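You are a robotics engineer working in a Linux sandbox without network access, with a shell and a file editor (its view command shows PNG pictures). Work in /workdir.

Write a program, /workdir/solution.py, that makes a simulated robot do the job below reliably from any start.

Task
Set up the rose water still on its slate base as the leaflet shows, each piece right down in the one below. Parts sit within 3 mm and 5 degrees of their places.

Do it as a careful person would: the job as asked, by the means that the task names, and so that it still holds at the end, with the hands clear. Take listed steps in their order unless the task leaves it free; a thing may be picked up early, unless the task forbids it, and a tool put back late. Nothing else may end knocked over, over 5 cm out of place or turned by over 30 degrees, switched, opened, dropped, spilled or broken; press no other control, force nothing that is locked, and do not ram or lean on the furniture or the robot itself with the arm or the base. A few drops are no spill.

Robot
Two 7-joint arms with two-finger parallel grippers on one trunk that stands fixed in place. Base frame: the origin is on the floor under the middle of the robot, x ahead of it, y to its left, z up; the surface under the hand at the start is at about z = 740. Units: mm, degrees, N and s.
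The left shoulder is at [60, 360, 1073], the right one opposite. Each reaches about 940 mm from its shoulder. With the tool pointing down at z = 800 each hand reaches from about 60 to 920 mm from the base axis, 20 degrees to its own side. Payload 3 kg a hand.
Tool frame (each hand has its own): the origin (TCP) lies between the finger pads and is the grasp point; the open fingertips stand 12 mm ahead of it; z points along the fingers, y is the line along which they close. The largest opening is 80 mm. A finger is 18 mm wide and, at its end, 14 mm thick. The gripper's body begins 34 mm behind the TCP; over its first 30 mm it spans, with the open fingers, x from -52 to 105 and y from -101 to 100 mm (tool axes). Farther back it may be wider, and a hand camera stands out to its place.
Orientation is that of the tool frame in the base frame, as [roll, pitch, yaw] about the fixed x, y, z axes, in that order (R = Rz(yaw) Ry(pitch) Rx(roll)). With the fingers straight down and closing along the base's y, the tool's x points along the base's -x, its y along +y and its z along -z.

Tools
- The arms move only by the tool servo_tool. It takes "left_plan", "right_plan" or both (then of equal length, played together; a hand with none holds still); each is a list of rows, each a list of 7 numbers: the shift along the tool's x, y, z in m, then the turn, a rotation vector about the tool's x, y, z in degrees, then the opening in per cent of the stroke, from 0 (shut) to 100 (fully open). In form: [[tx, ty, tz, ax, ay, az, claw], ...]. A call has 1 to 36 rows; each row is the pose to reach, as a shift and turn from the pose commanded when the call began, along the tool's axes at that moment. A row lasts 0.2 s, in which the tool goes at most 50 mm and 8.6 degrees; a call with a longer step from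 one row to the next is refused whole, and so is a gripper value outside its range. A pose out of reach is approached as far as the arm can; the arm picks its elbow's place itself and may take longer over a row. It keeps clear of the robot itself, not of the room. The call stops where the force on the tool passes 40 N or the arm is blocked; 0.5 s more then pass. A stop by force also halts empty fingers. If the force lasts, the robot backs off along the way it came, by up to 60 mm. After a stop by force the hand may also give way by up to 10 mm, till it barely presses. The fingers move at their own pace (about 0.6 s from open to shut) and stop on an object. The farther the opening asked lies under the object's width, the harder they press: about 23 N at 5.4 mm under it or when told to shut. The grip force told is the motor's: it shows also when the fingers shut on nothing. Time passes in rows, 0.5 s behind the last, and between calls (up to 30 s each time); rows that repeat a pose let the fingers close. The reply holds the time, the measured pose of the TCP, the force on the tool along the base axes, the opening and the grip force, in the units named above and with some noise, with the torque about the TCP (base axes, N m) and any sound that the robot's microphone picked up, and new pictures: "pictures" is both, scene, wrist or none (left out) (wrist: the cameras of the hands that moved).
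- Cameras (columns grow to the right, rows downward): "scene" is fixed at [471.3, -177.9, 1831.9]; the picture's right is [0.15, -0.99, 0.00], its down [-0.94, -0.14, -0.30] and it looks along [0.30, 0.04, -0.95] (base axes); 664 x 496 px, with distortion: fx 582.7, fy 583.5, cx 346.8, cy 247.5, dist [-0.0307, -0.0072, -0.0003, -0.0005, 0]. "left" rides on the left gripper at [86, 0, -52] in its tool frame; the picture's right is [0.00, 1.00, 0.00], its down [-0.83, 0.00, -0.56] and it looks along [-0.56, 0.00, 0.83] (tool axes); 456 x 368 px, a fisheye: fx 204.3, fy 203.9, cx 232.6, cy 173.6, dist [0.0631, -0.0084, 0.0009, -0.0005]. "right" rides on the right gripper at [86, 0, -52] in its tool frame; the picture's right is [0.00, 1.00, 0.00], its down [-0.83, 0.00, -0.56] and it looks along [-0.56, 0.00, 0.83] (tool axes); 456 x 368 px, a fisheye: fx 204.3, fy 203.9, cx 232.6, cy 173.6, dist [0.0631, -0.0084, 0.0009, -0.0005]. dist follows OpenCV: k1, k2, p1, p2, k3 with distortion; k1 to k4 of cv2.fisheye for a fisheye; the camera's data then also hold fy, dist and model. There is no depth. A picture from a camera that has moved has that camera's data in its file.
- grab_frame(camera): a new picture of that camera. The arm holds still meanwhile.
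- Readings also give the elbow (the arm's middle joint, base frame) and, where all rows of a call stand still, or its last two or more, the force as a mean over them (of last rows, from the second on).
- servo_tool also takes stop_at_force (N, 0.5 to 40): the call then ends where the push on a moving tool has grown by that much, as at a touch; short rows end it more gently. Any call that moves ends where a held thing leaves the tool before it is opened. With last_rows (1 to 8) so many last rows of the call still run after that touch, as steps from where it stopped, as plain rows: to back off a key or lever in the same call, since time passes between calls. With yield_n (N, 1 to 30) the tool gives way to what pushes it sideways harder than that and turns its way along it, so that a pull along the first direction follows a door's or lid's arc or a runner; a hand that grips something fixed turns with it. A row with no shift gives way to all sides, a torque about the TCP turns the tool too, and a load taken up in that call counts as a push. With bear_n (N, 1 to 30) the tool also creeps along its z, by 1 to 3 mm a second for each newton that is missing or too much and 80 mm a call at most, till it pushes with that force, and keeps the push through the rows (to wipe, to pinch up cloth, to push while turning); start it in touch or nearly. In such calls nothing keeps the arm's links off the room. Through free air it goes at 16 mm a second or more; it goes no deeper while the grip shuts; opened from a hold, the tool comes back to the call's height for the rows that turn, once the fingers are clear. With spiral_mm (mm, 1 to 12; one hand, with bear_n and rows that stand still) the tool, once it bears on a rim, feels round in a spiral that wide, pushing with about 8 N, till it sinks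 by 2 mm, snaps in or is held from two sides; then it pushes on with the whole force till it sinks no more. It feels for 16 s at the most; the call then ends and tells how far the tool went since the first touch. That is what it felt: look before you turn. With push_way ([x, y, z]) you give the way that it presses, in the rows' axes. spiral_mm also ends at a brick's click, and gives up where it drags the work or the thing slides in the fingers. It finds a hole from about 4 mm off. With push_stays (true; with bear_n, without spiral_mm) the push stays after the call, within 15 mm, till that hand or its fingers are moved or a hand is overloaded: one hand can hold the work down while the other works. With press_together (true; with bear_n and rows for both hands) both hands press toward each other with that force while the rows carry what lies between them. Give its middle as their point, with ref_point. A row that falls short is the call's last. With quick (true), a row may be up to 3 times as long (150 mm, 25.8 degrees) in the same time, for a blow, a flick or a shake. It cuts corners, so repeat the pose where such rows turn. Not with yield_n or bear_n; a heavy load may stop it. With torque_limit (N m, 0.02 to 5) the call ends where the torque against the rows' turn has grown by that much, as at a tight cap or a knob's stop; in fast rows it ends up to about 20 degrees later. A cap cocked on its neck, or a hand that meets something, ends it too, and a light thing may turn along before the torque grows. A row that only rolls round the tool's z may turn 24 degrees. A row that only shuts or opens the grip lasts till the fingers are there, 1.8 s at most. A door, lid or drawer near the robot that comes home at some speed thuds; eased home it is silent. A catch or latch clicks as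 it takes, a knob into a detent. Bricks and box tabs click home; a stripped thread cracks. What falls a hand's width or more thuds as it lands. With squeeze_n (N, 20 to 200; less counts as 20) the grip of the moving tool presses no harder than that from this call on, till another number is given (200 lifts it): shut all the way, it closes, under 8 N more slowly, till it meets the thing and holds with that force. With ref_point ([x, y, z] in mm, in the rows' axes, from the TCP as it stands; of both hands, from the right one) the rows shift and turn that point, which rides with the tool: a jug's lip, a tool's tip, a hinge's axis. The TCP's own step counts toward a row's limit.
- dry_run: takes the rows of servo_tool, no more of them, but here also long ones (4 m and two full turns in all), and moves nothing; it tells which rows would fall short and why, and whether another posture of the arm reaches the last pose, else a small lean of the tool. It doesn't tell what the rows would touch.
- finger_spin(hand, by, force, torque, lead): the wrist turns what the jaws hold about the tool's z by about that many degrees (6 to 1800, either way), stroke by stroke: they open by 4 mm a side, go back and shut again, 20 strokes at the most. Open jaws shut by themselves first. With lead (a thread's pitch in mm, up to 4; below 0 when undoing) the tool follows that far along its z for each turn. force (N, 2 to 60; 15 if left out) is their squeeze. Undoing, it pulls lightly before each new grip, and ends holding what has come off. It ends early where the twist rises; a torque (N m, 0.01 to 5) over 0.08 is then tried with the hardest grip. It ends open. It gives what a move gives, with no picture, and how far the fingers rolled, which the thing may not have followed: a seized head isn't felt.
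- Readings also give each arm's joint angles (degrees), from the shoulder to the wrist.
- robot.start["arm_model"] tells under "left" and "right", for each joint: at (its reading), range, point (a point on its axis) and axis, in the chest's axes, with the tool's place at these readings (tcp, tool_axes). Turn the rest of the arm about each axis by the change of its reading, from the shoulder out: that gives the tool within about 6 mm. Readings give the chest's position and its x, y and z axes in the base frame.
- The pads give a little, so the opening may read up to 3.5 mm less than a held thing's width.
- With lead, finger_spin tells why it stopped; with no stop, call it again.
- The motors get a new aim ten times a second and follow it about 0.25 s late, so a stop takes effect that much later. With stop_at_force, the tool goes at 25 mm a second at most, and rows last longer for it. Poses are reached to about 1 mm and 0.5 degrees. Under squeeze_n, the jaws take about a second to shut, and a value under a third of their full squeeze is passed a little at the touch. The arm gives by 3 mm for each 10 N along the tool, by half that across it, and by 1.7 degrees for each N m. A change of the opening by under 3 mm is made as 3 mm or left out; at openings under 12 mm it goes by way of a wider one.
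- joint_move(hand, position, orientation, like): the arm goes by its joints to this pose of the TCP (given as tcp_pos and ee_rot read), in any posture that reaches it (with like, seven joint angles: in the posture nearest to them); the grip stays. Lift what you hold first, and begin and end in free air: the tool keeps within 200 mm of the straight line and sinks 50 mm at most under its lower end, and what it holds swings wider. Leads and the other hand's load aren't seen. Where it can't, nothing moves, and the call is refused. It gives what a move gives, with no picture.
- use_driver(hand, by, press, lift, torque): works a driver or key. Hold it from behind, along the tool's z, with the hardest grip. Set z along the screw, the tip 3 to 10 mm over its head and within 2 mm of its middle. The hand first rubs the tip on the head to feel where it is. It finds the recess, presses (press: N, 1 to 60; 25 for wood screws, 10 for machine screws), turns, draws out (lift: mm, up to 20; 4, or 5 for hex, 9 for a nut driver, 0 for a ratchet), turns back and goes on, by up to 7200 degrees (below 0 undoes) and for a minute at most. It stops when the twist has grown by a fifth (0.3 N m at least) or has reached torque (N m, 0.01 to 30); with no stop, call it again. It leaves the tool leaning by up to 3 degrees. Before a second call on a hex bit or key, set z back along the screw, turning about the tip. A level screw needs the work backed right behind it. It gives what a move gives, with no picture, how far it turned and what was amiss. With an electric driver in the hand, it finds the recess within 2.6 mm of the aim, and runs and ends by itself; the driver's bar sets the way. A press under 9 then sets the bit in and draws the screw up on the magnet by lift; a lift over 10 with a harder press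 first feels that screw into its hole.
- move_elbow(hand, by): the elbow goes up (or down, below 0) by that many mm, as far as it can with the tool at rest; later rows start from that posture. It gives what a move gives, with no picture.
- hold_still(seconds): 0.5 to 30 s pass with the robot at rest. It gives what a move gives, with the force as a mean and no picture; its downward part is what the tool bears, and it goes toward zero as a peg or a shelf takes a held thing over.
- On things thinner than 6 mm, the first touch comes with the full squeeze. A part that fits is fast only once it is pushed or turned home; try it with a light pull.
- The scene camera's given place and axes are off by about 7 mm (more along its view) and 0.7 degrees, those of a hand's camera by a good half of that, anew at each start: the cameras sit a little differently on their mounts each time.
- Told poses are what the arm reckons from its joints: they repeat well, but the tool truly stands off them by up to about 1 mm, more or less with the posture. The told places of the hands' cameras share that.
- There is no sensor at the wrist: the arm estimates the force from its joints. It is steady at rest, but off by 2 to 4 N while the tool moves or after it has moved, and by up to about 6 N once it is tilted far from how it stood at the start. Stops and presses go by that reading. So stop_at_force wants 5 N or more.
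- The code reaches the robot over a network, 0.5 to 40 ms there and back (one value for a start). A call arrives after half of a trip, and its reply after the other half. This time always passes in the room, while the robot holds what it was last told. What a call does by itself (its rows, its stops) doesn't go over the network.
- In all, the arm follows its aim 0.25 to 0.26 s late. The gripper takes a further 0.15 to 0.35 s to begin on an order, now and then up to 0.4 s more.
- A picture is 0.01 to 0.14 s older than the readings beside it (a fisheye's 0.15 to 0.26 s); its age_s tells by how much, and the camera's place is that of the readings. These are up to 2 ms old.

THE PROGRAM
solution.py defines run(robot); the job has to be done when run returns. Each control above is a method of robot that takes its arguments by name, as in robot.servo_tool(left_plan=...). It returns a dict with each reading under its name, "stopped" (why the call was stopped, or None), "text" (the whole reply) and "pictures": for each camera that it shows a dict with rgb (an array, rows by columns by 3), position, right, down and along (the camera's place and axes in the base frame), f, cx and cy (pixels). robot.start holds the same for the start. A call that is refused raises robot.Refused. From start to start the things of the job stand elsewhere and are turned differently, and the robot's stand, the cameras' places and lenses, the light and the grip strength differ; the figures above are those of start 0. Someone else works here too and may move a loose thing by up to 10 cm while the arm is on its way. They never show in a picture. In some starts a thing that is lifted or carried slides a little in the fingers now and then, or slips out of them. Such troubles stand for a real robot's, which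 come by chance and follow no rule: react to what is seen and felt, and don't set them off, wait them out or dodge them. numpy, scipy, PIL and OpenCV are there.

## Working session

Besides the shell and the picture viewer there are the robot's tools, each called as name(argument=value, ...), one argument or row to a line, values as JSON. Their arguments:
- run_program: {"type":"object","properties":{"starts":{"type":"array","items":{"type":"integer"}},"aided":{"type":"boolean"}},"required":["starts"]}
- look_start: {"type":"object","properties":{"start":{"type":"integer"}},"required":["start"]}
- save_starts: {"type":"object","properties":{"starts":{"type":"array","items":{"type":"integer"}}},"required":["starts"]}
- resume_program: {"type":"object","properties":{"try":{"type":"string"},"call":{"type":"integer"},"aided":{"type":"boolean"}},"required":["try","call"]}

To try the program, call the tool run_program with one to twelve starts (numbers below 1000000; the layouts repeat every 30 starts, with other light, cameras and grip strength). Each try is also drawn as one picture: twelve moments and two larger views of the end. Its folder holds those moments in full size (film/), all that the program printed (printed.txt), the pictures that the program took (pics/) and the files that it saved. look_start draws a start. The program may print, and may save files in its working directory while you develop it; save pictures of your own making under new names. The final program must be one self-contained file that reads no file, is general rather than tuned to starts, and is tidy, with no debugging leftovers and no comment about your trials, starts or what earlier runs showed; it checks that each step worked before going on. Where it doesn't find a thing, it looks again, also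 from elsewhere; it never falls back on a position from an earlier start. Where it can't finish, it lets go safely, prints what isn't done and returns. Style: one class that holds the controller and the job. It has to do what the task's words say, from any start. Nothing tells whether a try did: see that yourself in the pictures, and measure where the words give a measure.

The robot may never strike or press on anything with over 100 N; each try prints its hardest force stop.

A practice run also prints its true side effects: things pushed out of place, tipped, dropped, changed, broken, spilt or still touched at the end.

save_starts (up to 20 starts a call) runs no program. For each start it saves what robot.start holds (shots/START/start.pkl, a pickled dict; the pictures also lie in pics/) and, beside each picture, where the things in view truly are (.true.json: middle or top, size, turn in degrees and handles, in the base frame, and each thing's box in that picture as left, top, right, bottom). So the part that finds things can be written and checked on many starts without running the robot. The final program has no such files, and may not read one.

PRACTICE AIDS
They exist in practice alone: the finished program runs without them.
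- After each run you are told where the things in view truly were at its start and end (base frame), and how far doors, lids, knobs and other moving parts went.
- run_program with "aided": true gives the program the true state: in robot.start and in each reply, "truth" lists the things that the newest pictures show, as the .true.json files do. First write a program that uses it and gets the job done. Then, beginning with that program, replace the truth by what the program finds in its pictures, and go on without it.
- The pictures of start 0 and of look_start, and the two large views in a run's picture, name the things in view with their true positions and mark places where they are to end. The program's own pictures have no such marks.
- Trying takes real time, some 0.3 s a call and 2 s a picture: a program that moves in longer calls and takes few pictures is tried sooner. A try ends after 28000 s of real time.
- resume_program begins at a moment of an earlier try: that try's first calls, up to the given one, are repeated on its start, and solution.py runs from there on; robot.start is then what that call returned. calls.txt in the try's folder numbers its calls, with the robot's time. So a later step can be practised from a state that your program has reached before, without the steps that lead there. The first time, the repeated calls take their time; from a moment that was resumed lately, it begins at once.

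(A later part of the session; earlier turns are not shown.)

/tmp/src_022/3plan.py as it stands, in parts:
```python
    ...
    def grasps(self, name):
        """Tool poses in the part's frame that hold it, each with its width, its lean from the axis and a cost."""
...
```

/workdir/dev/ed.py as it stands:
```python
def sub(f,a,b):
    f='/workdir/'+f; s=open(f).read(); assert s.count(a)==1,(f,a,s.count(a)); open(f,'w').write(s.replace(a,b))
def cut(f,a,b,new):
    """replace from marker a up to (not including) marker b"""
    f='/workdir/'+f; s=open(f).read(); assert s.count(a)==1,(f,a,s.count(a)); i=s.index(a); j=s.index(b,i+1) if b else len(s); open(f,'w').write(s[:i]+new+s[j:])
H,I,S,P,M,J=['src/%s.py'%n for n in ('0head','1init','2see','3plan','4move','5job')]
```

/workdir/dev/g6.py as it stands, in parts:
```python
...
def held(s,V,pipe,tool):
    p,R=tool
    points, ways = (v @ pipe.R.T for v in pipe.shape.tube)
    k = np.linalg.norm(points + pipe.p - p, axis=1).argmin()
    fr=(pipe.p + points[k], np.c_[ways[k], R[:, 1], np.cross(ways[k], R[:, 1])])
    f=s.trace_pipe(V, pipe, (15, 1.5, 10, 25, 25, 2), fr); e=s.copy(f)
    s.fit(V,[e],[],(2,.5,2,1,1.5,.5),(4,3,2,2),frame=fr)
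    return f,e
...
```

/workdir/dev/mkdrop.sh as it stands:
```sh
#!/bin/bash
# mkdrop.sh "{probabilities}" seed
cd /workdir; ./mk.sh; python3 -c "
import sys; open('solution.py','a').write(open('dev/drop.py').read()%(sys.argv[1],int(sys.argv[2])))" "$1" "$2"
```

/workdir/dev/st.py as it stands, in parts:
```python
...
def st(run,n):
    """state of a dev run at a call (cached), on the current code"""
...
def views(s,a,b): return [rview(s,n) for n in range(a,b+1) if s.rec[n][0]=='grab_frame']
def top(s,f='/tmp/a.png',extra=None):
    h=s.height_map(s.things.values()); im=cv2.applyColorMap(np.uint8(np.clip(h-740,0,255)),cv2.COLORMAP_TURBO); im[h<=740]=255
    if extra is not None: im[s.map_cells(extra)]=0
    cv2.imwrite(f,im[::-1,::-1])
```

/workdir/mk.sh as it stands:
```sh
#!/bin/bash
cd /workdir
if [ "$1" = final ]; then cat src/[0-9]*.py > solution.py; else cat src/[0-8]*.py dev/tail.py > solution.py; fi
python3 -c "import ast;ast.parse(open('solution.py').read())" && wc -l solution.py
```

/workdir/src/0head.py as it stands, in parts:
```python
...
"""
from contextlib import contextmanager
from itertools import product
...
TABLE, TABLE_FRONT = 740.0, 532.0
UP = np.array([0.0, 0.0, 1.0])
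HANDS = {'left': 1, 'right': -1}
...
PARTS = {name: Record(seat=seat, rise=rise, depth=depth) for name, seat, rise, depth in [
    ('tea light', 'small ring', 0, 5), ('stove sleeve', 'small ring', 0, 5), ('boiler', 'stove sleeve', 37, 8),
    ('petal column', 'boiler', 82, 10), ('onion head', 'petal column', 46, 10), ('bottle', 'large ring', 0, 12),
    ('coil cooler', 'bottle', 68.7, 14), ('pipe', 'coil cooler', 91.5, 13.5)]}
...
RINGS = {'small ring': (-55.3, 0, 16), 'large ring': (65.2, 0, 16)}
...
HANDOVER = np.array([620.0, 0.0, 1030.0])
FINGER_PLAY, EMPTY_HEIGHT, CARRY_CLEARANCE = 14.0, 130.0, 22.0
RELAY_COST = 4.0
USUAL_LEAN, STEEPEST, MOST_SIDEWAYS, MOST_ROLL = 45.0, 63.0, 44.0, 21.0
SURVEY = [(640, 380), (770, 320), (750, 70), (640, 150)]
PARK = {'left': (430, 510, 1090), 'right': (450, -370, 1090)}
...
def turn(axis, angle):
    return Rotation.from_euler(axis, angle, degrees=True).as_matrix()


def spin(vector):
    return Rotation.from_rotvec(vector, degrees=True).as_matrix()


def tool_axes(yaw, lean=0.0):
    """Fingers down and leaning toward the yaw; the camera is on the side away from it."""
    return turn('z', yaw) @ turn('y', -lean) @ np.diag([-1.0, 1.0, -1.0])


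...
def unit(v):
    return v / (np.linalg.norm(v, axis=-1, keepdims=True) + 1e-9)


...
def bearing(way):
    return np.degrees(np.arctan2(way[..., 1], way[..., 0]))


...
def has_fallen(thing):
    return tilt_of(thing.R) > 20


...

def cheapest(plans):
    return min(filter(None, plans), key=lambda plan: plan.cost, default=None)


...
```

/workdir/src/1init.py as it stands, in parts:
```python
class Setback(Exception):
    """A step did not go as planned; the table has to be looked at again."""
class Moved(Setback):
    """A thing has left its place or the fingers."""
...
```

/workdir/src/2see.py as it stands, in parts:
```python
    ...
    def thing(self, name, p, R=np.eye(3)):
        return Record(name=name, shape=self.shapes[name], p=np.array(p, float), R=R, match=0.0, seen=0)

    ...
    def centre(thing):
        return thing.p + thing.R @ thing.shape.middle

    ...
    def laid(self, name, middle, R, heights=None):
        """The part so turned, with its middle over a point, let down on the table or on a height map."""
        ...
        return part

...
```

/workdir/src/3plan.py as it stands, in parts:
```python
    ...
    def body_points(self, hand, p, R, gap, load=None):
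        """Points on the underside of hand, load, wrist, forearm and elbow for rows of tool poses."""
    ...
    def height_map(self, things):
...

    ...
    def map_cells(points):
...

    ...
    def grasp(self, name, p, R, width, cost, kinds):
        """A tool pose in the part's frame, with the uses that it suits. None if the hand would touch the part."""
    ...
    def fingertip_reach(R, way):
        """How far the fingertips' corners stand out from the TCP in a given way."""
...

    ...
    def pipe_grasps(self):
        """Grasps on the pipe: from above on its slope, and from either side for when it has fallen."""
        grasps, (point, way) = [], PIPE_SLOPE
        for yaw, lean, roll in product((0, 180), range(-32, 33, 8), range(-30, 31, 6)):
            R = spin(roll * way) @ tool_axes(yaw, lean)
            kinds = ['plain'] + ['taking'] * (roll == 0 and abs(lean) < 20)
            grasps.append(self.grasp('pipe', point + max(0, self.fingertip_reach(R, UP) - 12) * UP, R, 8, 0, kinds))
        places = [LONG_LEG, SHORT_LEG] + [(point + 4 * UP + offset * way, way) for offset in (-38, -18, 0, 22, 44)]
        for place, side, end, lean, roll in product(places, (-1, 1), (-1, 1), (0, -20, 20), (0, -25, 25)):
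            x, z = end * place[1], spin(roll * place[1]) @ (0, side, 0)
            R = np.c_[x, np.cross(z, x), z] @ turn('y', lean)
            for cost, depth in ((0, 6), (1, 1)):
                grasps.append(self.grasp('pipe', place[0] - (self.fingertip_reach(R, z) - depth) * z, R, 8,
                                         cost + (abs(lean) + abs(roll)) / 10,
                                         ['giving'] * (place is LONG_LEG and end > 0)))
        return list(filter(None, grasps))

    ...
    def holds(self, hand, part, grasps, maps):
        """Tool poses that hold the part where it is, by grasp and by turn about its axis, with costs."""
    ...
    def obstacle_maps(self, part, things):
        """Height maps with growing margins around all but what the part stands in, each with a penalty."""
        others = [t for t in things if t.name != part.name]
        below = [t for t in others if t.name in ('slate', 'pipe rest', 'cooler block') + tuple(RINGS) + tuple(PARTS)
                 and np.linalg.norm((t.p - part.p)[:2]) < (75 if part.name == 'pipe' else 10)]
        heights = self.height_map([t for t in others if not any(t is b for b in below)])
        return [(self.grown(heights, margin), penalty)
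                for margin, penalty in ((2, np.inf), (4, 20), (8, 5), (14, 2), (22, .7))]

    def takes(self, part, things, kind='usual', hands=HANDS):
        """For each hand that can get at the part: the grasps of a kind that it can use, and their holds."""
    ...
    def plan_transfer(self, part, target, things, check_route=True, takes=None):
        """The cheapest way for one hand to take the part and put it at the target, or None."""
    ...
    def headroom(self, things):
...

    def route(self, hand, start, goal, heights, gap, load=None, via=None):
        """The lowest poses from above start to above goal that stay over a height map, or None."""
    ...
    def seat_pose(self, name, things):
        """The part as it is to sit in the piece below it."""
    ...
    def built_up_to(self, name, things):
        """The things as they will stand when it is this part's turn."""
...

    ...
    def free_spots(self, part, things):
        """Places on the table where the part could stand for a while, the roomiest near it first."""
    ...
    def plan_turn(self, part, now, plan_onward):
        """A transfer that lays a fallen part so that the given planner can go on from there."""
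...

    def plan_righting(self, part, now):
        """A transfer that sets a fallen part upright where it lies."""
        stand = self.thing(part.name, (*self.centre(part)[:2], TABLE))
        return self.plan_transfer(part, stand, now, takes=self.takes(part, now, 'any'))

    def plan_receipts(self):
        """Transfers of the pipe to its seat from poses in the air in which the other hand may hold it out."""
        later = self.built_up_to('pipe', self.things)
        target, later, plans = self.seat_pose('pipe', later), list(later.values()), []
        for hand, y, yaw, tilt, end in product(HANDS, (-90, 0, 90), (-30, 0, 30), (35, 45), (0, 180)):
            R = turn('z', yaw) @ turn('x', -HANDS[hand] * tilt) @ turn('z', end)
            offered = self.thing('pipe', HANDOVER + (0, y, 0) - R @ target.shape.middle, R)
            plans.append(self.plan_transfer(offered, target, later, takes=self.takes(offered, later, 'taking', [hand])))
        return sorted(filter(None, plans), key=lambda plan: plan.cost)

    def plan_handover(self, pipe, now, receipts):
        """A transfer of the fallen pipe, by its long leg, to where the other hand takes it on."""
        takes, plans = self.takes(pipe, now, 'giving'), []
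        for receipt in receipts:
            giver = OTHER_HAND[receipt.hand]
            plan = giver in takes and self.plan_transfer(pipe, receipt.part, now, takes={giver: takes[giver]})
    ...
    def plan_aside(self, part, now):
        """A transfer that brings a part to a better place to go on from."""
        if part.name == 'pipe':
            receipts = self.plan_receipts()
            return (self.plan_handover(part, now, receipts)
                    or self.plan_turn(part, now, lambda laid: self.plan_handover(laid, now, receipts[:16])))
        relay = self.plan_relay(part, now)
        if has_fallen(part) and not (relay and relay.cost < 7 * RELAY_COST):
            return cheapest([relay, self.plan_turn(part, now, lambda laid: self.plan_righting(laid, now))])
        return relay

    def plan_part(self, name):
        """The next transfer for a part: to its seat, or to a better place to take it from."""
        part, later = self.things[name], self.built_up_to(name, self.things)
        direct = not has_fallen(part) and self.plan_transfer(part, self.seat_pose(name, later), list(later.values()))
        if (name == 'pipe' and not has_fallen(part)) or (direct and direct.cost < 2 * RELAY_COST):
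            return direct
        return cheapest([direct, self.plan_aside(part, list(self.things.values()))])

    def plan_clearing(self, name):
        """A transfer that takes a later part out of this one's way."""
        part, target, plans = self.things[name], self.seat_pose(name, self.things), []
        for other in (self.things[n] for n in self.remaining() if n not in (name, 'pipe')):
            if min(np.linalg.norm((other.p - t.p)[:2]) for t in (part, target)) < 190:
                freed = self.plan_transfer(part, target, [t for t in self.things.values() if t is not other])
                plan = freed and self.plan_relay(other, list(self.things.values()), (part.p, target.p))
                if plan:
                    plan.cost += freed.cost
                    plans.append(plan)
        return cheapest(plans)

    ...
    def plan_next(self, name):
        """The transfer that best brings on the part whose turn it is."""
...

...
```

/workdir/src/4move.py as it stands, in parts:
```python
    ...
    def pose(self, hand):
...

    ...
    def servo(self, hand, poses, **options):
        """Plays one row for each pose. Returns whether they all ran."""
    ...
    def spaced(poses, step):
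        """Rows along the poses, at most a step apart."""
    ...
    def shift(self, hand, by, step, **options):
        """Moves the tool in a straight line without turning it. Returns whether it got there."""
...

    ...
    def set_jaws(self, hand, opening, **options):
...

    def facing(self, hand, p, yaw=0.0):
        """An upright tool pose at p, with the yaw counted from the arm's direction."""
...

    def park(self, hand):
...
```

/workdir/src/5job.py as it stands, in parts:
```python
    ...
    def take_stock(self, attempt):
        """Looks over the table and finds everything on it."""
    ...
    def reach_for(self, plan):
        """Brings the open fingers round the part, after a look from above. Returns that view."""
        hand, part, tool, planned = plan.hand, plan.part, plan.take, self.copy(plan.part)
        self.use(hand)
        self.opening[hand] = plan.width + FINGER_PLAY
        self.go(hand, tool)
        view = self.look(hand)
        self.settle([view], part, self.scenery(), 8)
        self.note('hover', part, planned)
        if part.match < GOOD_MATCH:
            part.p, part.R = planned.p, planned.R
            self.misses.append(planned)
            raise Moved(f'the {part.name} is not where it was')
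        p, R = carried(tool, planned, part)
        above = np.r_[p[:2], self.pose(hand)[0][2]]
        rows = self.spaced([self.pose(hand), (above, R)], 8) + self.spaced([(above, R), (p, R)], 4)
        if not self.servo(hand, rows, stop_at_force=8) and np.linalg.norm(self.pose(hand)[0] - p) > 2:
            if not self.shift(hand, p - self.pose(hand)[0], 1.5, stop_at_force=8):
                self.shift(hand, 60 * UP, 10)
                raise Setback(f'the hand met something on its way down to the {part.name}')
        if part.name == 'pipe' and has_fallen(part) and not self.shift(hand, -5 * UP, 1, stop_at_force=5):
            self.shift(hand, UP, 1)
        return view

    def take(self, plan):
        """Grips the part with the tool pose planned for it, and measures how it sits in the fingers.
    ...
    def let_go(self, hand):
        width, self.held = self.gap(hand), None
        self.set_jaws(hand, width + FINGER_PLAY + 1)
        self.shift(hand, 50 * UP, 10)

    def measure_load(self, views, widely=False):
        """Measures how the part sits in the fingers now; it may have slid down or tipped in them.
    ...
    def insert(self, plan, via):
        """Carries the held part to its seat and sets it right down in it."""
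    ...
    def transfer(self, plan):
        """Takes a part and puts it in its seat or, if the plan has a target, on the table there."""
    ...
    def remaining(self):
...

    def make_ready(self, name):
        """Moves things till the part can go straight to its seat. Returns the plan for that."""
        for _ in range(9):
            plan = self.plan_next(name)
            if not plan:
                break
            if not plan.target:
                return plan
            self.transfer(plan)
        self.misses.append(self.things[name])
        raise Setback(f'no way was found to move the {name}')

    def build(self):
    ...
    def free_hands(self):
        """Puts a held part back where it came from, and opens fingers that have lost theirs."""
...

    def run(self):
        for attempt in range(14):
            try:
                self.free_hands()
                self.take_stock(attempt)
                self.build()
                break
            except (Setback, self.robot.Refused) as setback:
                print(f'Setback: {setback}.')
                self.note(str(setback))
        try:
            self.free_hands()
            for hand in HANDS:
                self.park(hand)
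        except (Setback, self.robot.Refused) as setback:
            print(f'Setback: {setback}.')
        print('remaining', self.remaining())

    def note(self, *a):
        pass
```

```bash
cd /workdir; cat > /tmp/e1.py <<'EOF'
import sys; sys.path.insert(0,'/workdir/dev')
from ed import *
sub(P,"""        direct = not has_fallen(part) and self.plan_transfer(part, self.seat_pose(name, later), list(later.values()))
        if (name == 'pipe' and not has_fallen(part)) or (direct and direct.cost < 2 * RELAY_COST):
            return direct
""","""        direct = None
        if name == 'pipe' or not has_fallen(part):
            direct = self.plan_transfer(part, self.seat_pose(name, later), list(later.values()))
        if (name == 'pipe' and (direct or not has_fallen(part))) or (direct and direct.cost < 2 * RELAY_COST):
            return direct
""")
sub(P,"""        others = [t for t in things if t.name != part.name]
        below = [t for t in others if t.name in ('slate', 'pipe rest', 'cooler block') + tuple(RINGS) + tuple(PARTS)
                 and np.linalg.norm((t.p - part.p)[:2]) < (75 if part.name == 'pipe' else 10)]
""","""        others = [t for t in things if t.name != part.name]
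        span = 0 if has_fallen(part) else 75 if part.name == 'pipe' else 10
        below = [t for t in others if t.name in ('slate', 'pipe rest', 'cooler block', *RINGS, *PARTS)
                 and np.linalg.norm((t.p - part.p)[:2]) < span]
""")
sub(H,"""def cheapest(plans):""","""def backed_off(tool):
    \"\"\"The tool pose from which the open fingers slide down round a thing, along their pads.\"\"\"
    p, R = tool
    return p + 25 * unit(UP - R[2, 1] * R[:, 1]), R


def cheapest(plans):""")
sub(J,"""        above = np.r_[p[:2], self.pose(hand)[0][2]]
        rows = self.spaced([self.pose(hand), (above, R)], 8) + self.spaced([(above, R), (p, R)], 4)
""","""        near = backed_off((p, R))
        above = np.r_[near[0][:2], self.pose(hand)[0][2]], R
        rows = self.spaced([self.pose(hand), above], 8) + self.spaced([above, near, (p, R)], 4)
""")
sub(J,"""        self.set_jaws(hand, width + FINGER_PLAY + 1)
        self.shift(hand, 50 * UP, 10)
""","""        self.set_jaws(hand, width + FINGER_PLAY + 1)
        p, R = backed_off(self.pose(hand))
        self.servo(hand, self.spaced([self.pose(hand), (p, R), (p + 25 * UP, R)], 10))
""")
EOF
python3 /tmp/e1.py; ./mk.sh; grep -n -i "pipe\|!!" runs/026_start0/log.txt | grep -v close | cut -c1-200 | head -60; grep -n "fallen\|no way" runs/026_start8/log.txt | head; grep -n "fallen\|no way" runs/025_start7/log.txt | head -5; ls /tmp/st_*
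```

```text
1965 solution.py
7: 35/14   51s pipe   found  [780.8 -368.6 752.0] m0.79 axis [0.0 -0.0 57.3]
20: 55/20  138s !! the tea light was gone when the fingers came down
27: 75/28  167s pipe   there  d[0.4 0.7 0.0] r[-0.0 0.0 -0.2] m0.88 n592
40: 85/31  194s !! the stove sleeve slipped out of the fingers
47:107/39  225s pipe   there  d[-0.1 0.2 0.0] r[-0.0 -0.0 0.0] m0.67 n517
116:250/89  522s pipe   plan   [780.8 -368.6 752.0] right lean 17 cost 3.9 yaw 87->1 
117:252/90  526s pipe   hover  d[-0.3 -1.9 0.0] r[0.0 -0.0 -0.8] m0.85 n170
118:254/91  531s pipe   low    d[-0.1 0.1 0.0] r[0.0 -0.0 0.2] m0.67 n123
119:256/92  532s pipe   grip   d[0.8 -0.0 -0.1] r[0.0 -0.1 0.3] m0.61 n80 at[781.3 -370.5 751.9] gap 31.6 6.6 F 0 23
120:258/92  536s !! test drop of the pipe at [ 726. -225.  776.]
121:263/93  545s !! truth swan neck pipe [745.0, -237.0, 744.0] tilt 90
132:286/103  580s pipe   fallen [768.0 -282.1 744.0] m0.74 axis [-26.5 50.8 -0.2]
133:286/103  580s pipe   plan   [768.0 -282.1 744.0] right lean -0 cost 27.8 yaw 52->85 [622.7 115.3 743.8]
134:288/104  597s pipe   hover  d[1.1 1.2 0.0] r[0.0 0.0 0.2] m0.71 n232
135:291/105  606s pipe   low    d[0.1 0.1 0.0] r[0.0 0.0 0.0] m0.62 n138
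136:293/106  608s pipe   grip   d[-0.3 0.2 0.0] r[-0.0 -0.0 -0.0] m0.62 n100 at[768.7 -280.7 744.1] gap 80.0 6.6 F 0 23
137:299/106  625s pipe   plan   [622.7 115.3 743.8] left lean -20 cost 20.3 yaw -210->-54 
138:304/107  644s pipe   hover  d[2.0 2.5 -0.0] r[-0.0 -0.0 -0.1] m0.64 n236
139:308/108  655s pipe   low    d[-0.2 -0.1 0.0] r[0.0 0.0 -0.2] m0.61 n72
140:310/109  656s pipe   grip   d[-0.2 -0.4 -0.1] r[-0.0 0.0 -0.0] m0.39 n22 at[624.5 117.4 743.7] gap 7.0 21.8 F 23 0
141:313/109  667s !! the right hand found no way
152:346/120  736s pipe   fallen [625.6 117.6 743.8] m0.76 axis [-49.8 28.3 -0.0]
153:346/120  736s pipe   plan   [625.6 117.6 743.8] left lean -20 cost 21.9 yaw -210->-53 
154:350/121  755s pipe   hover  d[1.5 1.6 -0.0] r[-0.0 -0.0 0.4] m0.70 n236
155:354/122  765s pipe   low    d[0.1 -0.8 0.0] r[0.0 0.0 -0.5] m0.58 n73
156:356/123  766s pipe   grip   d[0.2 0.3 -0.1] r[-0.0 0.0 -0.0] m0.35 n22 at[627.3 119.6 743.8] gap 7.0 79.6 F 23 0
157:359/123  778s !! the right hand found no way
169:399/137  858s pipe   fallen [626.2 120.0 743.8] m0.77 axis [-49.7 28.5 0.0]
170:399/137  858s pipe   plan   [626.2 120.0 743.8] left lean -20 cost 24.6 yaw -210->-123 
171:403/138  875s pipe   hover  d[0.6 1.4 -0.0] r[-0.0 -0.0 0.1] m0.65 n236
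172:407/139  885s pipe   low    d[0.2 -0.1 0.0] r[0.0 0.0 -0.1] m0.56 n72
173:409/140  887s pipe   grip   d[0.3 0.5 -0.1] r[-0.0 0.0 0.0] m0.40 n21 at[627.1 121.8 743.7] gap 6.6 79.6 F 23 0
174:415/142  902s pipe   load   d[0.7 1.4 -3.7] r[-0.4 -1.7 2.1] m0.80 n244
175:418/144  907s pipe   load   d[-0.1 -0.1 0.3] r[-0.0 0.0 0.0] m0.78 n219
176:424/146  915s pipe   load   d[-2.1 -1.6 -0.8] r[-1.9 -0.0 -0.3] m0.75 n313
179:434/149  938s !! watch [ 0.3  0.9 -2.7 -0.1  0.   0.2]
180:434/149  938s pipe   load   d[-2.1 0.1 2.0] r[0.1 -0.3 -0.0] m0.79 n330
181:436/149  945s pipe   press  d[0.1 -0.1 1.8] r[0.1 0.1 -0.2] m0.40 n21
182:437/149  947s pipe   press2 d[0.2 0.1 1.8] r[0.1 0.0 -0.2] m0.40 n21
183:439/151  947s !! watch [ 0.5  0.9 -2.5 -0.1  0.   0.3]
184:439/151  947s pipe   load   d[-2.3 -2.3 -2.2] r[-1.7 -0.2 -0.5] m0.56 n331
185:443/153  952s !! watch [ 0.6  1.  -2.4 -0.1  0.   0.3]
186:443/153  952s pipe   placed d[-1.7 -1.6 0.8] r[-1.5 0.1 -0.9] m0.78 n387 at[819.2 -34.7 917.0]
128:260/96  451s pipe   fallen [738.1 -199.2 752.1] m0.67 axis [-4.2 24.7 51.5]
129:260/96  451s !! no way was found to move the pipe
139:286/107  521s pipe   fallen [738.1 -198.9 752.3] m0.56 axis [-4.4 24.9 51.4]
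140:286/107  521s !! no way was found to move the pipe
154:322/121  611s pipe   fallen [738.1 -198.4 753.8] m0.48 axis [-4.6 24.5 51.6]
155:322/121  611s !! no way was found to move the pipe
217:485/183  927s pipe   fallen [748.2 -228.4 752.2] m0.48 axis [-8.9 21.4 52.4]
218:485/183  927s !! no way was found to move the pipe
91:209/77  354s pipe   fallen [765.7 -27.1 754.5] m0.57 axis [-53.4 20.7 -2.7]
92:209/77  354s !! no way was found to move the pipe
105:243/91  426s pipe   fallen [766.0 -24.5 752.7] m0.60 axis [-54.0 19.0 -1.1]
106:243/91  426s !! no way was found to move the pipe
119:281/105  500s pipe   fallen [765.6 -24.5 752.9] m0.52 axis [-54.0 19.2 -1.3]
/tmp/st_015_start8_223.pkl
/tmp/st_018_start16_143.pkl
/tmp/st_018_start17_85.pkl
/tmp/st_018_start18_171.pkl
/tmp/st_021_start26_137.pkl
/tmp/st_024_start3_260.pkl
/tmp/st_024_start3_263.pkl
/tmp/st_024_start5_238.pkl
/tmp/st_024_start5_243.pkl
/tmp/st_024_start5_673.pkl
/tmp/st_024_start7_241.pkl
/tmp/st_024_start7_314.pkl
/tmp/st_024_start7_425.pkl
/tmp/st_024_start7_526.pkl
/tmp/st_024_start9_253.pkl
/tmp/st_024_start9_422.pkl
/tmp/st_025_start7_209.pkl
```

```bash
cd /workdir; cat > /tmp/e2.py <<'EOF'
import sys; sys.path.insert(0,'/workdir/dev')
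from ed import *
sub(P,"""        target, later, plans = self.seat_pose('pipe', later), list(later.values()), []
        for hand, y, yaw, tilt, end in product(HANDS, (-90, 0, 90), (-30, 0, 30), (35, 45), (0, 180)):
            R = turn('z', yaw) @ turn('x', -HANDS[hand] * tilt) @ turn('z', end)
            offered = self.thing('pipe', HANDOVER + (0, y, 0) - R @ target.shape.middle, R)
            plans.append(self.plan_transfer(offered, target, later, takes=self.takes(offered, later, 'taking', [hand])))
        return sorted(filter(None, plans), key=lambda plan: plan.cost)
""","""        target, later, plans = self.seat_pose('pipe', later), list(later.values()), []
        heights = self.headroom(later)
        for hand, y, yaw, tilt, end in product(HANDS, (-90, 0, 90), (-30, 0, 30), (35, 45), (0, 180)):
            R = turn('z', yaw) @ turn('x', -HANDS[hand] * tilt) @ turn('z', end)
            offered = self.thing('pipe', HANDOVER + (0, y, 0) - R @ target.shape.middle, R)
            plan = self.plan_transfer(offered, target, later, takes=self.takes(offered, later, 'taking', [hand]))
            if plan:
                p, R = plan.take
                if self.route(hand, self.facing(hand, PARK[hand]), (p - 110 * R[:, 2], R), heights, 40):
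                    plans.append(plan)
        return sorted(plans, key=lambda plan: plan.cost)
""")
EOF
python3 /tmp/e2.py; ./mk.sh; cd dev; cat > /tmp/t1.py <<'EOF'
import sys,time; sys.path.insert(0,'/workdir/dev')
from st import *
for run,n in [a.split(':') for a in sys.argv[1:]]:
    s=st(run,int(n)); t=time.time()
    if 'pipe' not in s.things: print(run,'no pipe'); continue
    P=s.things['pipe']; print(run,P.p.round(),(P.R[:,2]*57.3).round())
    print(' receipts',len(s.plan_receipts()))
    p=s.plan_next('pipe')
    print(' ',p and (p.hand,round(p.cost,1),p.take[0].round(),p.take[1].round(2).tolist(),p.target and p.target.p.round(),p.onward and p.onward.hand),'%.0fs'%(time.time()-t),flush=True)
EOF
(python3 /tmp/t1.py 025_start7:209 026_start8:260 > /tmp/o1 2>&1 &  python3 /tmp/t1.py 026_start0:286 026_start6:205 > /tmp/o2 2>&1; wait); cat /tmp/o1 /tmp/o2
```

```text
1970 solution.py
025_start7 [766. -27. 755.] [-53.  21.  -3.]
 receipts 25
  None 13s
026_start8 [ 738. -199.  752.] [-4. 25. 52.]
 receipts 42
  None 11s
026_start0 [ 768. -282.  744.] [-26.  51.  -0.]
 receipts 23
  ('right', np.float64(32.6), array([ 759., -186.,  755.]), [[-0.61, -0.79, 0.0], [-0.79, 0.61, -0.0], [0.0, -0.0, -1.0]], array([623., 115., 744.]), None) 13s
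026_start6 [ 656. -294.  742.] [-36.  38.  23.]
 receipts 25
  None 25s
```

```bash
cd /workdir/dev; cat > /tmp/t2.py <<'EOF'
import sys,time; sys.path.insert(0,'/workdir/dev')
from st import *
ims=[]
for run,n in [a.split(':') for a in sys.argv[1:]]:
    s=st(run,int(n)); P=s.things['pipe']
    for k,t in s.things.items():
        if np.linalg.norm((t.p-P.p)[:2])<170: print('  ',k,t.p.round(),round(bearing(t.R[:,0])))
    now=list(s.things.values())
    for kind in ('usual','any','giving'):
        tk=s.takes(P,now,kind); print(run,kind,{h:(len(g),float(np.min(v[2]).round(1))) for h,(g,v) in tk.items()})
        tk=s.takes(P,[],kind); print(run,kind,'alone',{h:(len(g),float(np.min(v[2]).round(1))) for h,(g,v) in tk.items()})
    top(s,'/tmp/a.png'); im=cv2.imread('/tmp/a.png'); 
    c=s.map_cells(s.centre(P)); i,j=im.shape[0]-1-c[0],im.shape[1]-1-c[1]
    im=np.pad(im,((100,100),(100,100),(0,0)),constant_values=255)[i:i+200,j:j+200]; ims.append(cv2.resize(im,None,fx=2,fy=2,interpolation=0))
    v=views(s,int(n)-12,int(n)); ims.append(cv2.resize(v[-1].picture['rgb'][...,::-1],(496,400)))
cv2.imwrite('/tmp/a.png',np.vstack([np.hstack(ims[k:k+2]) for k in range(0,len(ims),2)]))
EOF
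python3 /tmp/t2.py 025_start7:209 026_start8:260 026_start6:205
```

```text
   slate [763.  94. 740.] -87
   large ring [766.  28. 756.] 0
   coil cooler [768.  29. 825.] 0
   pipe rest [ 792. -180.  740.] -83
   bottle [768.  29. 756.] 0
   cooler block [618.   1. 740.] 82
   pipe [766. -27. 755.] -111
025_start7 usual {}
025_start7 usual alone {}
025_start7 any {}
025_start7 any alone {'left': (44, 0.6), 'right': (37, 0.3)}
025_start7 giving {}
025_start7 giving alone {}
   large ring [771. -81. 756.] 0
   coil cooler [772. -80. 825.] 0
   pipe rest [ 750. -240.  740.] -81
   bottle [772. -79. 756.] 0
   cooler block [ 638. -163.  740.] -5
   pipe [ 738. -199.  752.] -81
026_start8 usual {}
026_start8 usual alone {'left': (29, 1.6), 'right': (73, 0.0)}
026_start8 any {}
026_start8 any alone {'left': (29, 1.6), 'right': (73, 0.0)}
026_start8 giving {}
026_start8 giving alone {}
   large ring [ 734. -169.  756.] 0
   coil cooler [ 735. -168.  825.] 0
   pipe rest [ 757. -365.  740.] -88
   bottle [ 734. -169.  756.] 0
   cooler block [ 631. -285.  740.] 0
   pipe [ 656. -294.  742.] -128
026_start6 usual {}
026_start6 usual alone {'left': (3, 2.9), 'right': (3, 3.3)}
026_start6 any {'right': (14, 0.3)}
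026_start6 any alone {'left': (9, 2.9), 'right': (82, 0.2)}
026_start6 giving {'right': (1, 0.3)}
026_start6 giving alone {'right': (8, 0.3)}
```

View /tmp/a.png

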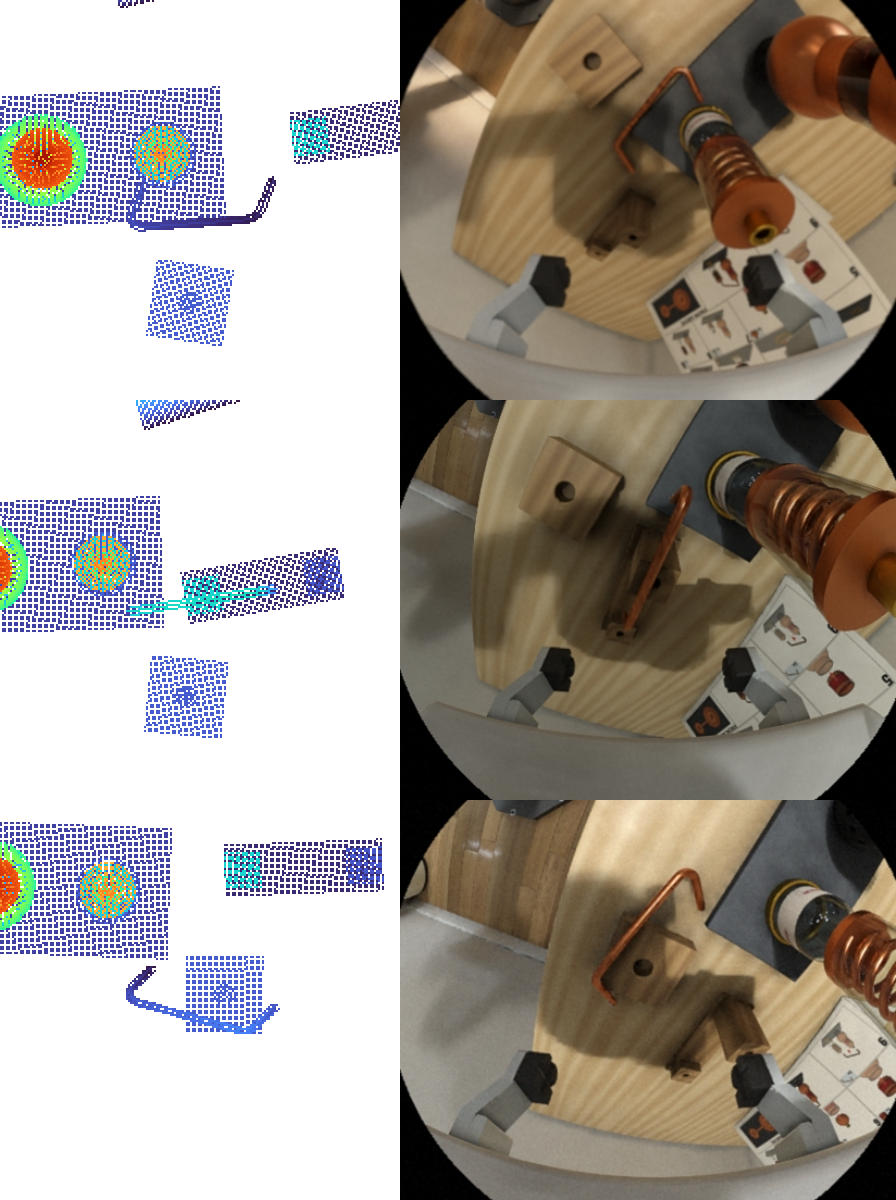

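```bash
cd /workdir/dev; cat > /tmp/t3.py <<'EOF'
import sys,time; sys.path.insert(0,'/workdir/dev')
from st import *
for run,n in [a.split(':') for a in sys.argv[1:]]:
    s=st(run,int(n)); P=s.things['pipe']; now=list(s.things.values()); print(run)
    for gone in ([],['coil cooler'],['coil cooler','bottle'],['pipe rest'],['cooler block'],['slate'],['coil cooler','bottle','onion head','petal column','boiler']):
        rest=[t for t in now if t.name not in gone]
        tk=s.takes(P,rest,'any'); 
        print('  ',gone,{h:(len(g),float(np.min(v[2]).round(1))) for h,(g,v) in tk.items()}, [ (g.p.round().tolist(),g.cost) for g in tk.get('right',[[]])[0]][:4])
EOF
python3 /tmp/t3.py 025_start7:209 026_start8:260 026_start6:205
```

```text
025_start7
   [] {} []
   ['coil cooler'] {} []
   ['coil cooler', 'bottle'] {} []
   ['pipe rest'] {} []
   ['cooler block'] {} []
   ['slate'] {'left': (2, 1.3), 'right': (3, 7.4)} [([18.0, 13.0, 64.0], 3.0), ([38.0, 11.0, 55.0], 1.0), ([38.0, 13.0, 55.0], 3.0)]
   ['coil cooler', 'bottle', 'onion head', 'petal column', 'boiler'] {} []
026_start8
   [] {} []
   ['coil cooler'] {} []
   ['coil cooler', 'bottle'] {} []
   ['pipe rest'] {'left': (5, 5.8), 'right': (33, 1.0)} [([-2.0, 0.0, 72.0], 0), ([-2.0, 0.0, 72.0], 0), ([-2.0, 0.0, 72.0], 0), ([-2.0, 0.0, 71.0], 0)]
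   ['cooler block'] {} []
   ['slate'] {} []
   ['coil cooler', 'bottle', 'onion head', 'petal column', 'boiler'] {} []
026_start6
   [] {'right': (14, 0.3)} [([66.0, 12.0, 20.0], 5.5), ([66.0, 12.0, 20.0], 5.5), ([66.0, 12.0, 20.0], 5.5), ([-35.0, 8.0, 92.0], 4.5)]
   ['coil cooler'] {'right': (19, 0.3)} [([66.0, 12.0, 20.0], 5.5), ([66.0, 12.0, 20.0], 5.5), ([66.0, 12.0, 20.0], 5.5), ([-35.0, 5.0, 91.0], 2.5)]
   ['coil cooler', 'bottle'] {'left': (4, 8.9), 'right': (23, 0.3)} [([66.0, 12.0, 20.0], 5.5), ([66.0, 12.0, 20.0], 5.5), ([66.0, 12.0, 20.0], 5.5), ([-35.0, 5.0, 91.0], 2.5)]
   ['pipe rest'] {'right': (17, 0.3)} [([66.0, 12.0, 20.0], 5.5), ([66.0, 12.0, 20.0], 5.5), ([66.0, 12.0, 20.0], 5.5), ([-37.0, 13.0, 89.0], 3.0)]
   ['cooler block'] {'left': (3, 2.9), 'right': (40, 0.3)} [([-2.0, 0.0, 70.0], 0), ([-2.0, 0.0, 70.0], 0), ([-2.0, 0.0, 70.0], 0), ([60.0, 6.0, 20.0], 0.0)]
   ['slate'] {'right': (14, 0.3)} [([66.0, 12.0, 20.0], 5.5), ([66.0, 12.0, 20.0], 5.5), ([66.0, 12.0, 20.0], 5.5), ([-35.0, 8.0, 92.0], 4.5)]
   ['coil cooler', 'bottle', 'onion head', 'petal column', 'boiler'] {'left': (4, 5.9), 'right': (23, 0.3)} [([66.0, 12.0, 20.0], 5.5), ([66.0, 12.0, 20.0], 5.5), ([66.0, 12.0, 20.0], 5.5), ([-35.0, 5.0, 91.0], 2.5)]
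```

```bash
cd /workdir; cat > /tmp/e3.py <<'EOF'
import sys; sys.path.insert(0,'/workdir/dev')
from ed import *
sub(P,"for cost, depth in ((0, 6), (1, 1)):","for cost, depth in ((0, 6), (1, 1), (4, -4)):")
sub(J,"not self.shift(hand, -5 * UP, 1, stop_at_force=5):","not self.shift(hand, -8 * UP, 1, stop_at_force=5):")
sub(P,"""    def plan_righting(self, part, now):""","""    def plan_removal(self, part, now):
        \"\"\"A transfer that lets a fallen part down on open table as it is turned, to settle there as it will.\"\"\"
        takes = self.takes(part, now, 'any')
        for spot in self.free_spots(part, now)[:12] if takes else ():
            place = self.laid(part.name, spot, part.R)
            plan = np.linalg.norm(place.p - part.p) > 80 and self.plan_transfer(part, place, now, takes=takes)
            if plan:
                plan.target = place
                return plan
        return None

    def plan_righting(self, part, now):""")
sub(J,"""        self.misses.append(self.things[name])
        raise Setback(f'no way was found to move the {name}')
""","""        part = self.things[name]
        plan = has_fallen(part) and self.plan_removal(part, list(self.things.values()))
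        if plan:
            self.transfer(plan)
            raise Moved(f'the {name} had to be taken out to open table')
        self.misses.append(part)
        raise Setback(f'no way was found to move the {name}')
""")
EOF
python3 /tmp/e3.py; ./mk.sh; cd dev; cat >> /tmp/t1.py <<'EOF'
    if not p:
        p=s.plan_removal(P,list(s.things.values())); print('  removal',p and (p.hand,round(p.cost,1),p.take[0].round(),p.take[1].round(2).tolist(),p.target.p.round()))
EOF
(python3 /tmp/t1.py 025_start7:209 026_start8:260 > /tmp/o1 2>&1 &  python3 /tmp/t1.py 026_start0:286 026_start6:205 > /tmp/o2 2>&1; wait); cat /tmp/o1 /tmp/o2
```

```text
1986 solution.py
025_start7 [766. -27. 755.] [-53.  21.  -3.]
 receipts 25
  ('left', np.float64(5.4), array([768.,  29., 900.]), [[-0.67, 0.74, 0.0], [0.74, 0.67, 0.0], [0.0, 0.0, -1.0]], array([580., 160., 740.]), None) 15s
026_start8 [ 738. -199.  752.] [-4. 25. 52.]
 receipts 42
  None 8s
  removal None
026_start0 [ 768. -282.  744.] [-26.  51.  -0.]
 receipts 23
  ('right', np.float64(32.6), array([ 759., -186.,  755.]), [[-0.61, -0.79, 0.0], [-0.79, 0.61, -0.0], [0.0, -0.0, -1.0]], array([623., 115., 744.]), None) 11s
026_start6 [ 656. -294.  742.] [-36.  38.  23.]
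 receipts 25
  ('right', np.float64(63.3), array([ 609., -286.,  792.]), [[-0.42, -0.81, -0.4], [-0.89, 0.3, 0.35], [-0.16, 0.5, -0.85]], array([643., 135., 744.]), None) 9s
```

```bash
cd /workdir; cat > /tmp/e4.py <<'EOF'
import sys; sys.path.insert(0,'/workdir/dev')
from ed import *
sub(P,"""        for yaw, lean, roll in product((0, 180), range(-32, 33, 8), range(-30, 31, 6)):
            R = spin(roll * way) @ tool_axes(yaw, lean)
            kinds = ['plain'] + ['taking'] * (roll == 0 and abs(lean) < 20)
            grasps.append(self.grasp('pipe', point + max(0, self.fingertip_reach(R, UP) - 12) * UP, R, 8, 0, kinds))
""","""        for offset, yaw, lean, roll in product((0, 24), (0, 180), range(-32, 33, 8), range(-30, 31, 6)):
            R = spin(roll * way) @ tool_axes(yaw, lean)
            p = point + offset * way + max(0, self.fingertip_reach(R, UP) - 12) * UP
            kinds = [] if offset else ['plain'] + ['taking'] * (roll == 0 and abs(lean) < 20)
            grasps.append(self.grasp('pipe', p, R, 8, offset / 8, kinds))
""")
cut(P,"    def plan_part(self, name):","    def plan_clearing",'''    def plan_part(self, name):
        """The next transfer for a part: to its seat, or to a better place to take it from."""
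        part, later, direct = self.things[name], self.built_up_to(name, self.things), None
        target, later = self.seat_pose(name, later), list(later.values())
        if not has_fallen(part):
            direct = self.plan_transfer(part, target, later)
        elif name == 'pipe':
            direct = self.plan_transfer(part, target, later, takes=self.takes(part, later, 'any'))
        if (name == 'pipe' and (direct or not has_fallen(part))) or (direct and direct.cost < 2 * RELAY_COST):
            return direct
        return cheapest([direct, self.plan_aside(part, list(self.things.values()))])

''')
EOF
python3 /tmp/e4.py; ./mk.sh; cd dev; (python3 /tmp/t1.py 025_start7:209 026_start8:260 > /tmp/o1 2>&1 &  python3 /tmp/t1.py 026_start0:286 026_start6:205 > /tmp/o2 2>&1; wait); cat /tmp/o1 /tmp/o2; cat drop.py
```

```text
1989 solution.py
025_start7 [766. -27. 755.] [-53.  21.  -3.]
 receipts 25
  ('left', np.float64(5.4), array([768.,  29., 900.]), [[-0.67, 0.74, 0.0], [0.74, 0.67, 0.0], [0.0, 0.0, -1.0]], array([580., 160., 740.]), None) 14s
026_start8 [ 738. -199.  752.] [-4. 25. 52.]
 receipts 42
  None 12s
  removal None
026_start0 [ 768. -282.  744.] [-26.  51.  -0.]
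 receipts 23
  ('right', np.float64(32.6), array([ 759., -186.,  755.]), [[-0.61, -0.79, 0.0], [-0.79, 0.61, -0.0], [0.0, -0.0, -1.0]], array([623., 115., 744.]), None) 10s
026_start6 [ 656. -294.  742.] [-36.  38.  23.]
 receipts 25
  ('right', np.float64(63.3), array([ 609., -286.,  792.]), [[-0.42, -0.81, -0.4], [-0.89, 0.3, 0.35], [-0.16, 0.5, -0.85]], array([643., 135., 744.]), None) 11s
import re as _re
_P=%s
class _Drop(_Dbg):
    """opens the jaws at a random moment of a carry"""
    def take(s,plan):
        super().take(plan); n=plan.part.name
        if not hasattr(s,'_rng'): s._rng=np.random.default_rng(int(abs(s.things['slate'].p[1])/8)+%d); s._done=set()
        s._left=None
        if n in _P and n not in s._done and s._rng.random()<_P[n]: s._left=int(s._rng.integers(7,24))
        s._done.add(n)
    def servo(s,hand,poses,**o):
        if s.held and s.held.hand==hand and getattr(s,'_left',None) is not None and not o:
            if len(poses)<s._left: s._left-=len(poses)+2; s._left=max(s._left,1)
            else:
                poses=poses[:s._left+2][:34]; s._left=None; p0,R0=s.pose(hand); held=s.held
                rows=[[*map(float,(p-p0)@R0/1000),*map(float,Rotation.from_matrix(R0.T@R).as_rotvec(degrees=True)),0.] for p,R in poses]
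                for r in rows[-3:]: r[6]=(held.gap+5)/.8
                s.reading=s.robot.servo_tool(**{hand+'_plan':rows}); p,R=s.pose(hand); held.part.p,held.part.R=p+R@held.p,R@held.R
                s.held=None; s.last_places[held.part.name]=s.centre(held.part); s._lost=held.part.name
                raise Moved('test drop of the %%s at %%s'%%(held.part.name,held.part.p.round()))
        return super().servo(hand,poses,**o)
    def look(s,hand):
        r=s.robot.grab_frame(camera=hand)
        for t in r.get('truth') or []:
            if t['name']==_TN.get(getattr(s,'_lost',None)): s.note('truth %%s %%s tilt %%s'%%(t['name'],t['centre'],t['tilt'])); s._lost=None
        return s.make_view(hand,r['pictures'][hand],s.pose(hand),s.gap(hand))
_Dbg=_Drop
```

```bash
cd /workdir/dev; cat > /tmp/t4.py <<'EOF'
import sys,time; sys.path.insert(0,'/workdir/dev')
from st import *
s=st('026_start8',260); P=s.things['pipe']; later=s.built_up_to('pipe',s.things); T=s.seat_pose('pipe',later); later=list(later.values())
tk=s.takes(P,later,'any'); print({h:(len(g),float(np.min(v[2]).round(1))) for h,(g,v) in tk.items()})
for h,(g,v) in tk.items():
    c=s.holds(h,T,g,s.obstacle_maps(T,later))[2]
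    for k in range(len(g)): print(h,g[k].p.round(),round(g[k].lean),v[2][k].round(1),c[k].round(1),v[0][k].round())
gs=[g for g in s.part_grasps['pipe']]; print(len(gs), sum(abs(g.p[0]-20)<3 and abs(g.p[1])<1 for g in gs))
print(s.things['pipe rest'].p, s.height_map([s.things['pipe rest']]).max())
g=[g for g in gs if abs(g.p[0]-20)<3 and abs(g.p[1])<1]
maps=s.obstacle_maps(P,later); p,R,c,_=s.holds('right',P,g,[]); print(np.isfinite(c).sum())
for k in np.argsort(c[:,0])[:4]:
    pts=s.body_points('right',p[k],R[k],22)[0]; bad=pts[:,2]<maps[0][0][s.map_cells(pts)]; print(p[k].round(),bad.sum(),((pts[bad]-p[k][0])@R[k][0]).round()[:4],maps[0][0][s.map_cells(pts[bad])][:4])
EOF
python3 /tmp/t4.py
```

```text
{}
925 101
[ 749.55 -239.95  740.  ] 2000.0
75
[[ 736. -190.  816.]] 24 [[-10. -21.   5.]
 [-10. -21.  12.]
 [ -3. -21.  12.]
 [  3. -21.  12.]] [817. 817. 817. 817.]
[[ 736. -190.  816.]] 29 [[-10. -21.  -1.]
 [-10. -21.   5.]
 [-10. -21.  12.]
 [ -3. -21.  12.]] [817. 817. 817. 817.]
[[ 736. -190.  816.]] 28 [[-10. -21.   5.]
 [-10. -21.  12.]
 [ -3. -21.  12.]
 [  3. -21.  12.]] [817. 817. 817. 817.]
[[ 736. -190.  816.]] 24 [[-10. -11.   5.]
 [-10. -11.  12.]
 [ -3. -11.   5.]
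 [ -3. -11.  12.]] [817. 817. 817. 817.]
```

```bash
cd /workdir; python3 - <<'EOF'
import sys; sys.path.insert(0,'/workdir/dev')
from ed import *
sub(P,"product((0, 24), (0, 180), range","product((0, 24, -32), (0, 180), range")
sub(P,"R, 8, offset / 8, kinds","R, 8, abs(offset) / 8, kinds")
EOF
./mk.sh; cd dev; python3 /tmp/t1.py 026_start8:260
```

```text
1989 solution.py
026_start8 [ 738. -199.  752.] [-4. 25. 52.]
 receipts 42
  None 47s
  removal None
```

```bash
cd /workdir; python3 - <<'EOF'
import sys; sys.path.insert(0,'/workdir/dev')
from ed import *
cut(J,"        part = self.things[name]\n        plan = has_fallen(part) and self.plan_removal","        raise Setback(f'no way was found","        self.misses.append(self.things[name])\n")
sub(P,"""                    or self.plan_turn(part, now, lambda laid: self.plan_handover(laid, now, receipts[:16])))
""","""                    or self.plan_turn(part, now, lambda laid: self.plan_handover(laid, now, receipts[:16]))
                    or self.plan_removal(part, now))
""")
sub(P,"for spot in self.free_spots(part, now)[:12] if takes else ():","for spot in self.free_spots(part, now)[:12] if takes and has_fallen(part) else ():")
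EOF
./mk.sh; cd dev; python3 /tmp/t1.py 026_start8:260
```

```text
1985 solution.py
026_start8 [ 738. -199.  752.] [-4. 25. 52.]
 receipts 42
  ('right', np.float64(5.1), array([772., -80., 900.]), [[-0.31, -0.95, 0.0], [-0.95, 0.31, 0.0], [0.0, 0.0, -1.0]], array([580.,   0., 740.]), None) 21s
```

```bash
cd /workdir; python3 - <<'EOF'
import sys; sys.path.insert(0,'/workdir/dev')
from ed import *
cut(J,"    def run(self):","    def note(self",'''    def retire(self):
        """Lets go of what is still held, on whatever lies below it if need be, and takes the hands clear."""
        with suppress(Setback, self.robot.Refused):
            self.free_hands()
        with suppress(Setback, self.robot.Refused):
            if self.held:
                hand = self.held.hand
                self.shift(hand, (TABLE - self.pose(hand)[0][2]) * UP, 4, stop_at_force=6)
                self.let_go(hand)
        for hand in HANDS:
            with suppress(Setback, self.robot.Refused):
                self.park(hand)

    def run(self):
        """Builds the still, and takes stock anew after each setback for as long as that leads to a new grip."""
        fruitless = 0
        for attempt in range(MOST_ATTEMPTS):
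            last_grip = self.origin
            try:
                self.free_hands()
                self.take_stock(attempt)
                self.build()
                break
            except (Setback, self.robot.Refused) as setback:
                print(f'Setback: {setback}.')
                self.note(str(setback))
            fruitless = fruitless + 1 if self.origin is last_grip else 0
            if fruitless == MOST_FRUITLESS:
                break
        self.retire()
        print(f'Not done: {", ".join(self.remaining())}.' if self.remaining() else 'The still is set up.')

''')
sub(H,"from contextlib import contextmanager","from contextlib import contextmanager, suppress")
sub(H,"RELAY_COST = 4.0\n","RELAY_COST = 4.0\nMOST_ATTEMPTS, MOST_FRUITLESS = 20, 7\n")
EOF
dev/mkdrop.sh "{'coil cooler':1}" 1
```

```text
2000 solution.py
```

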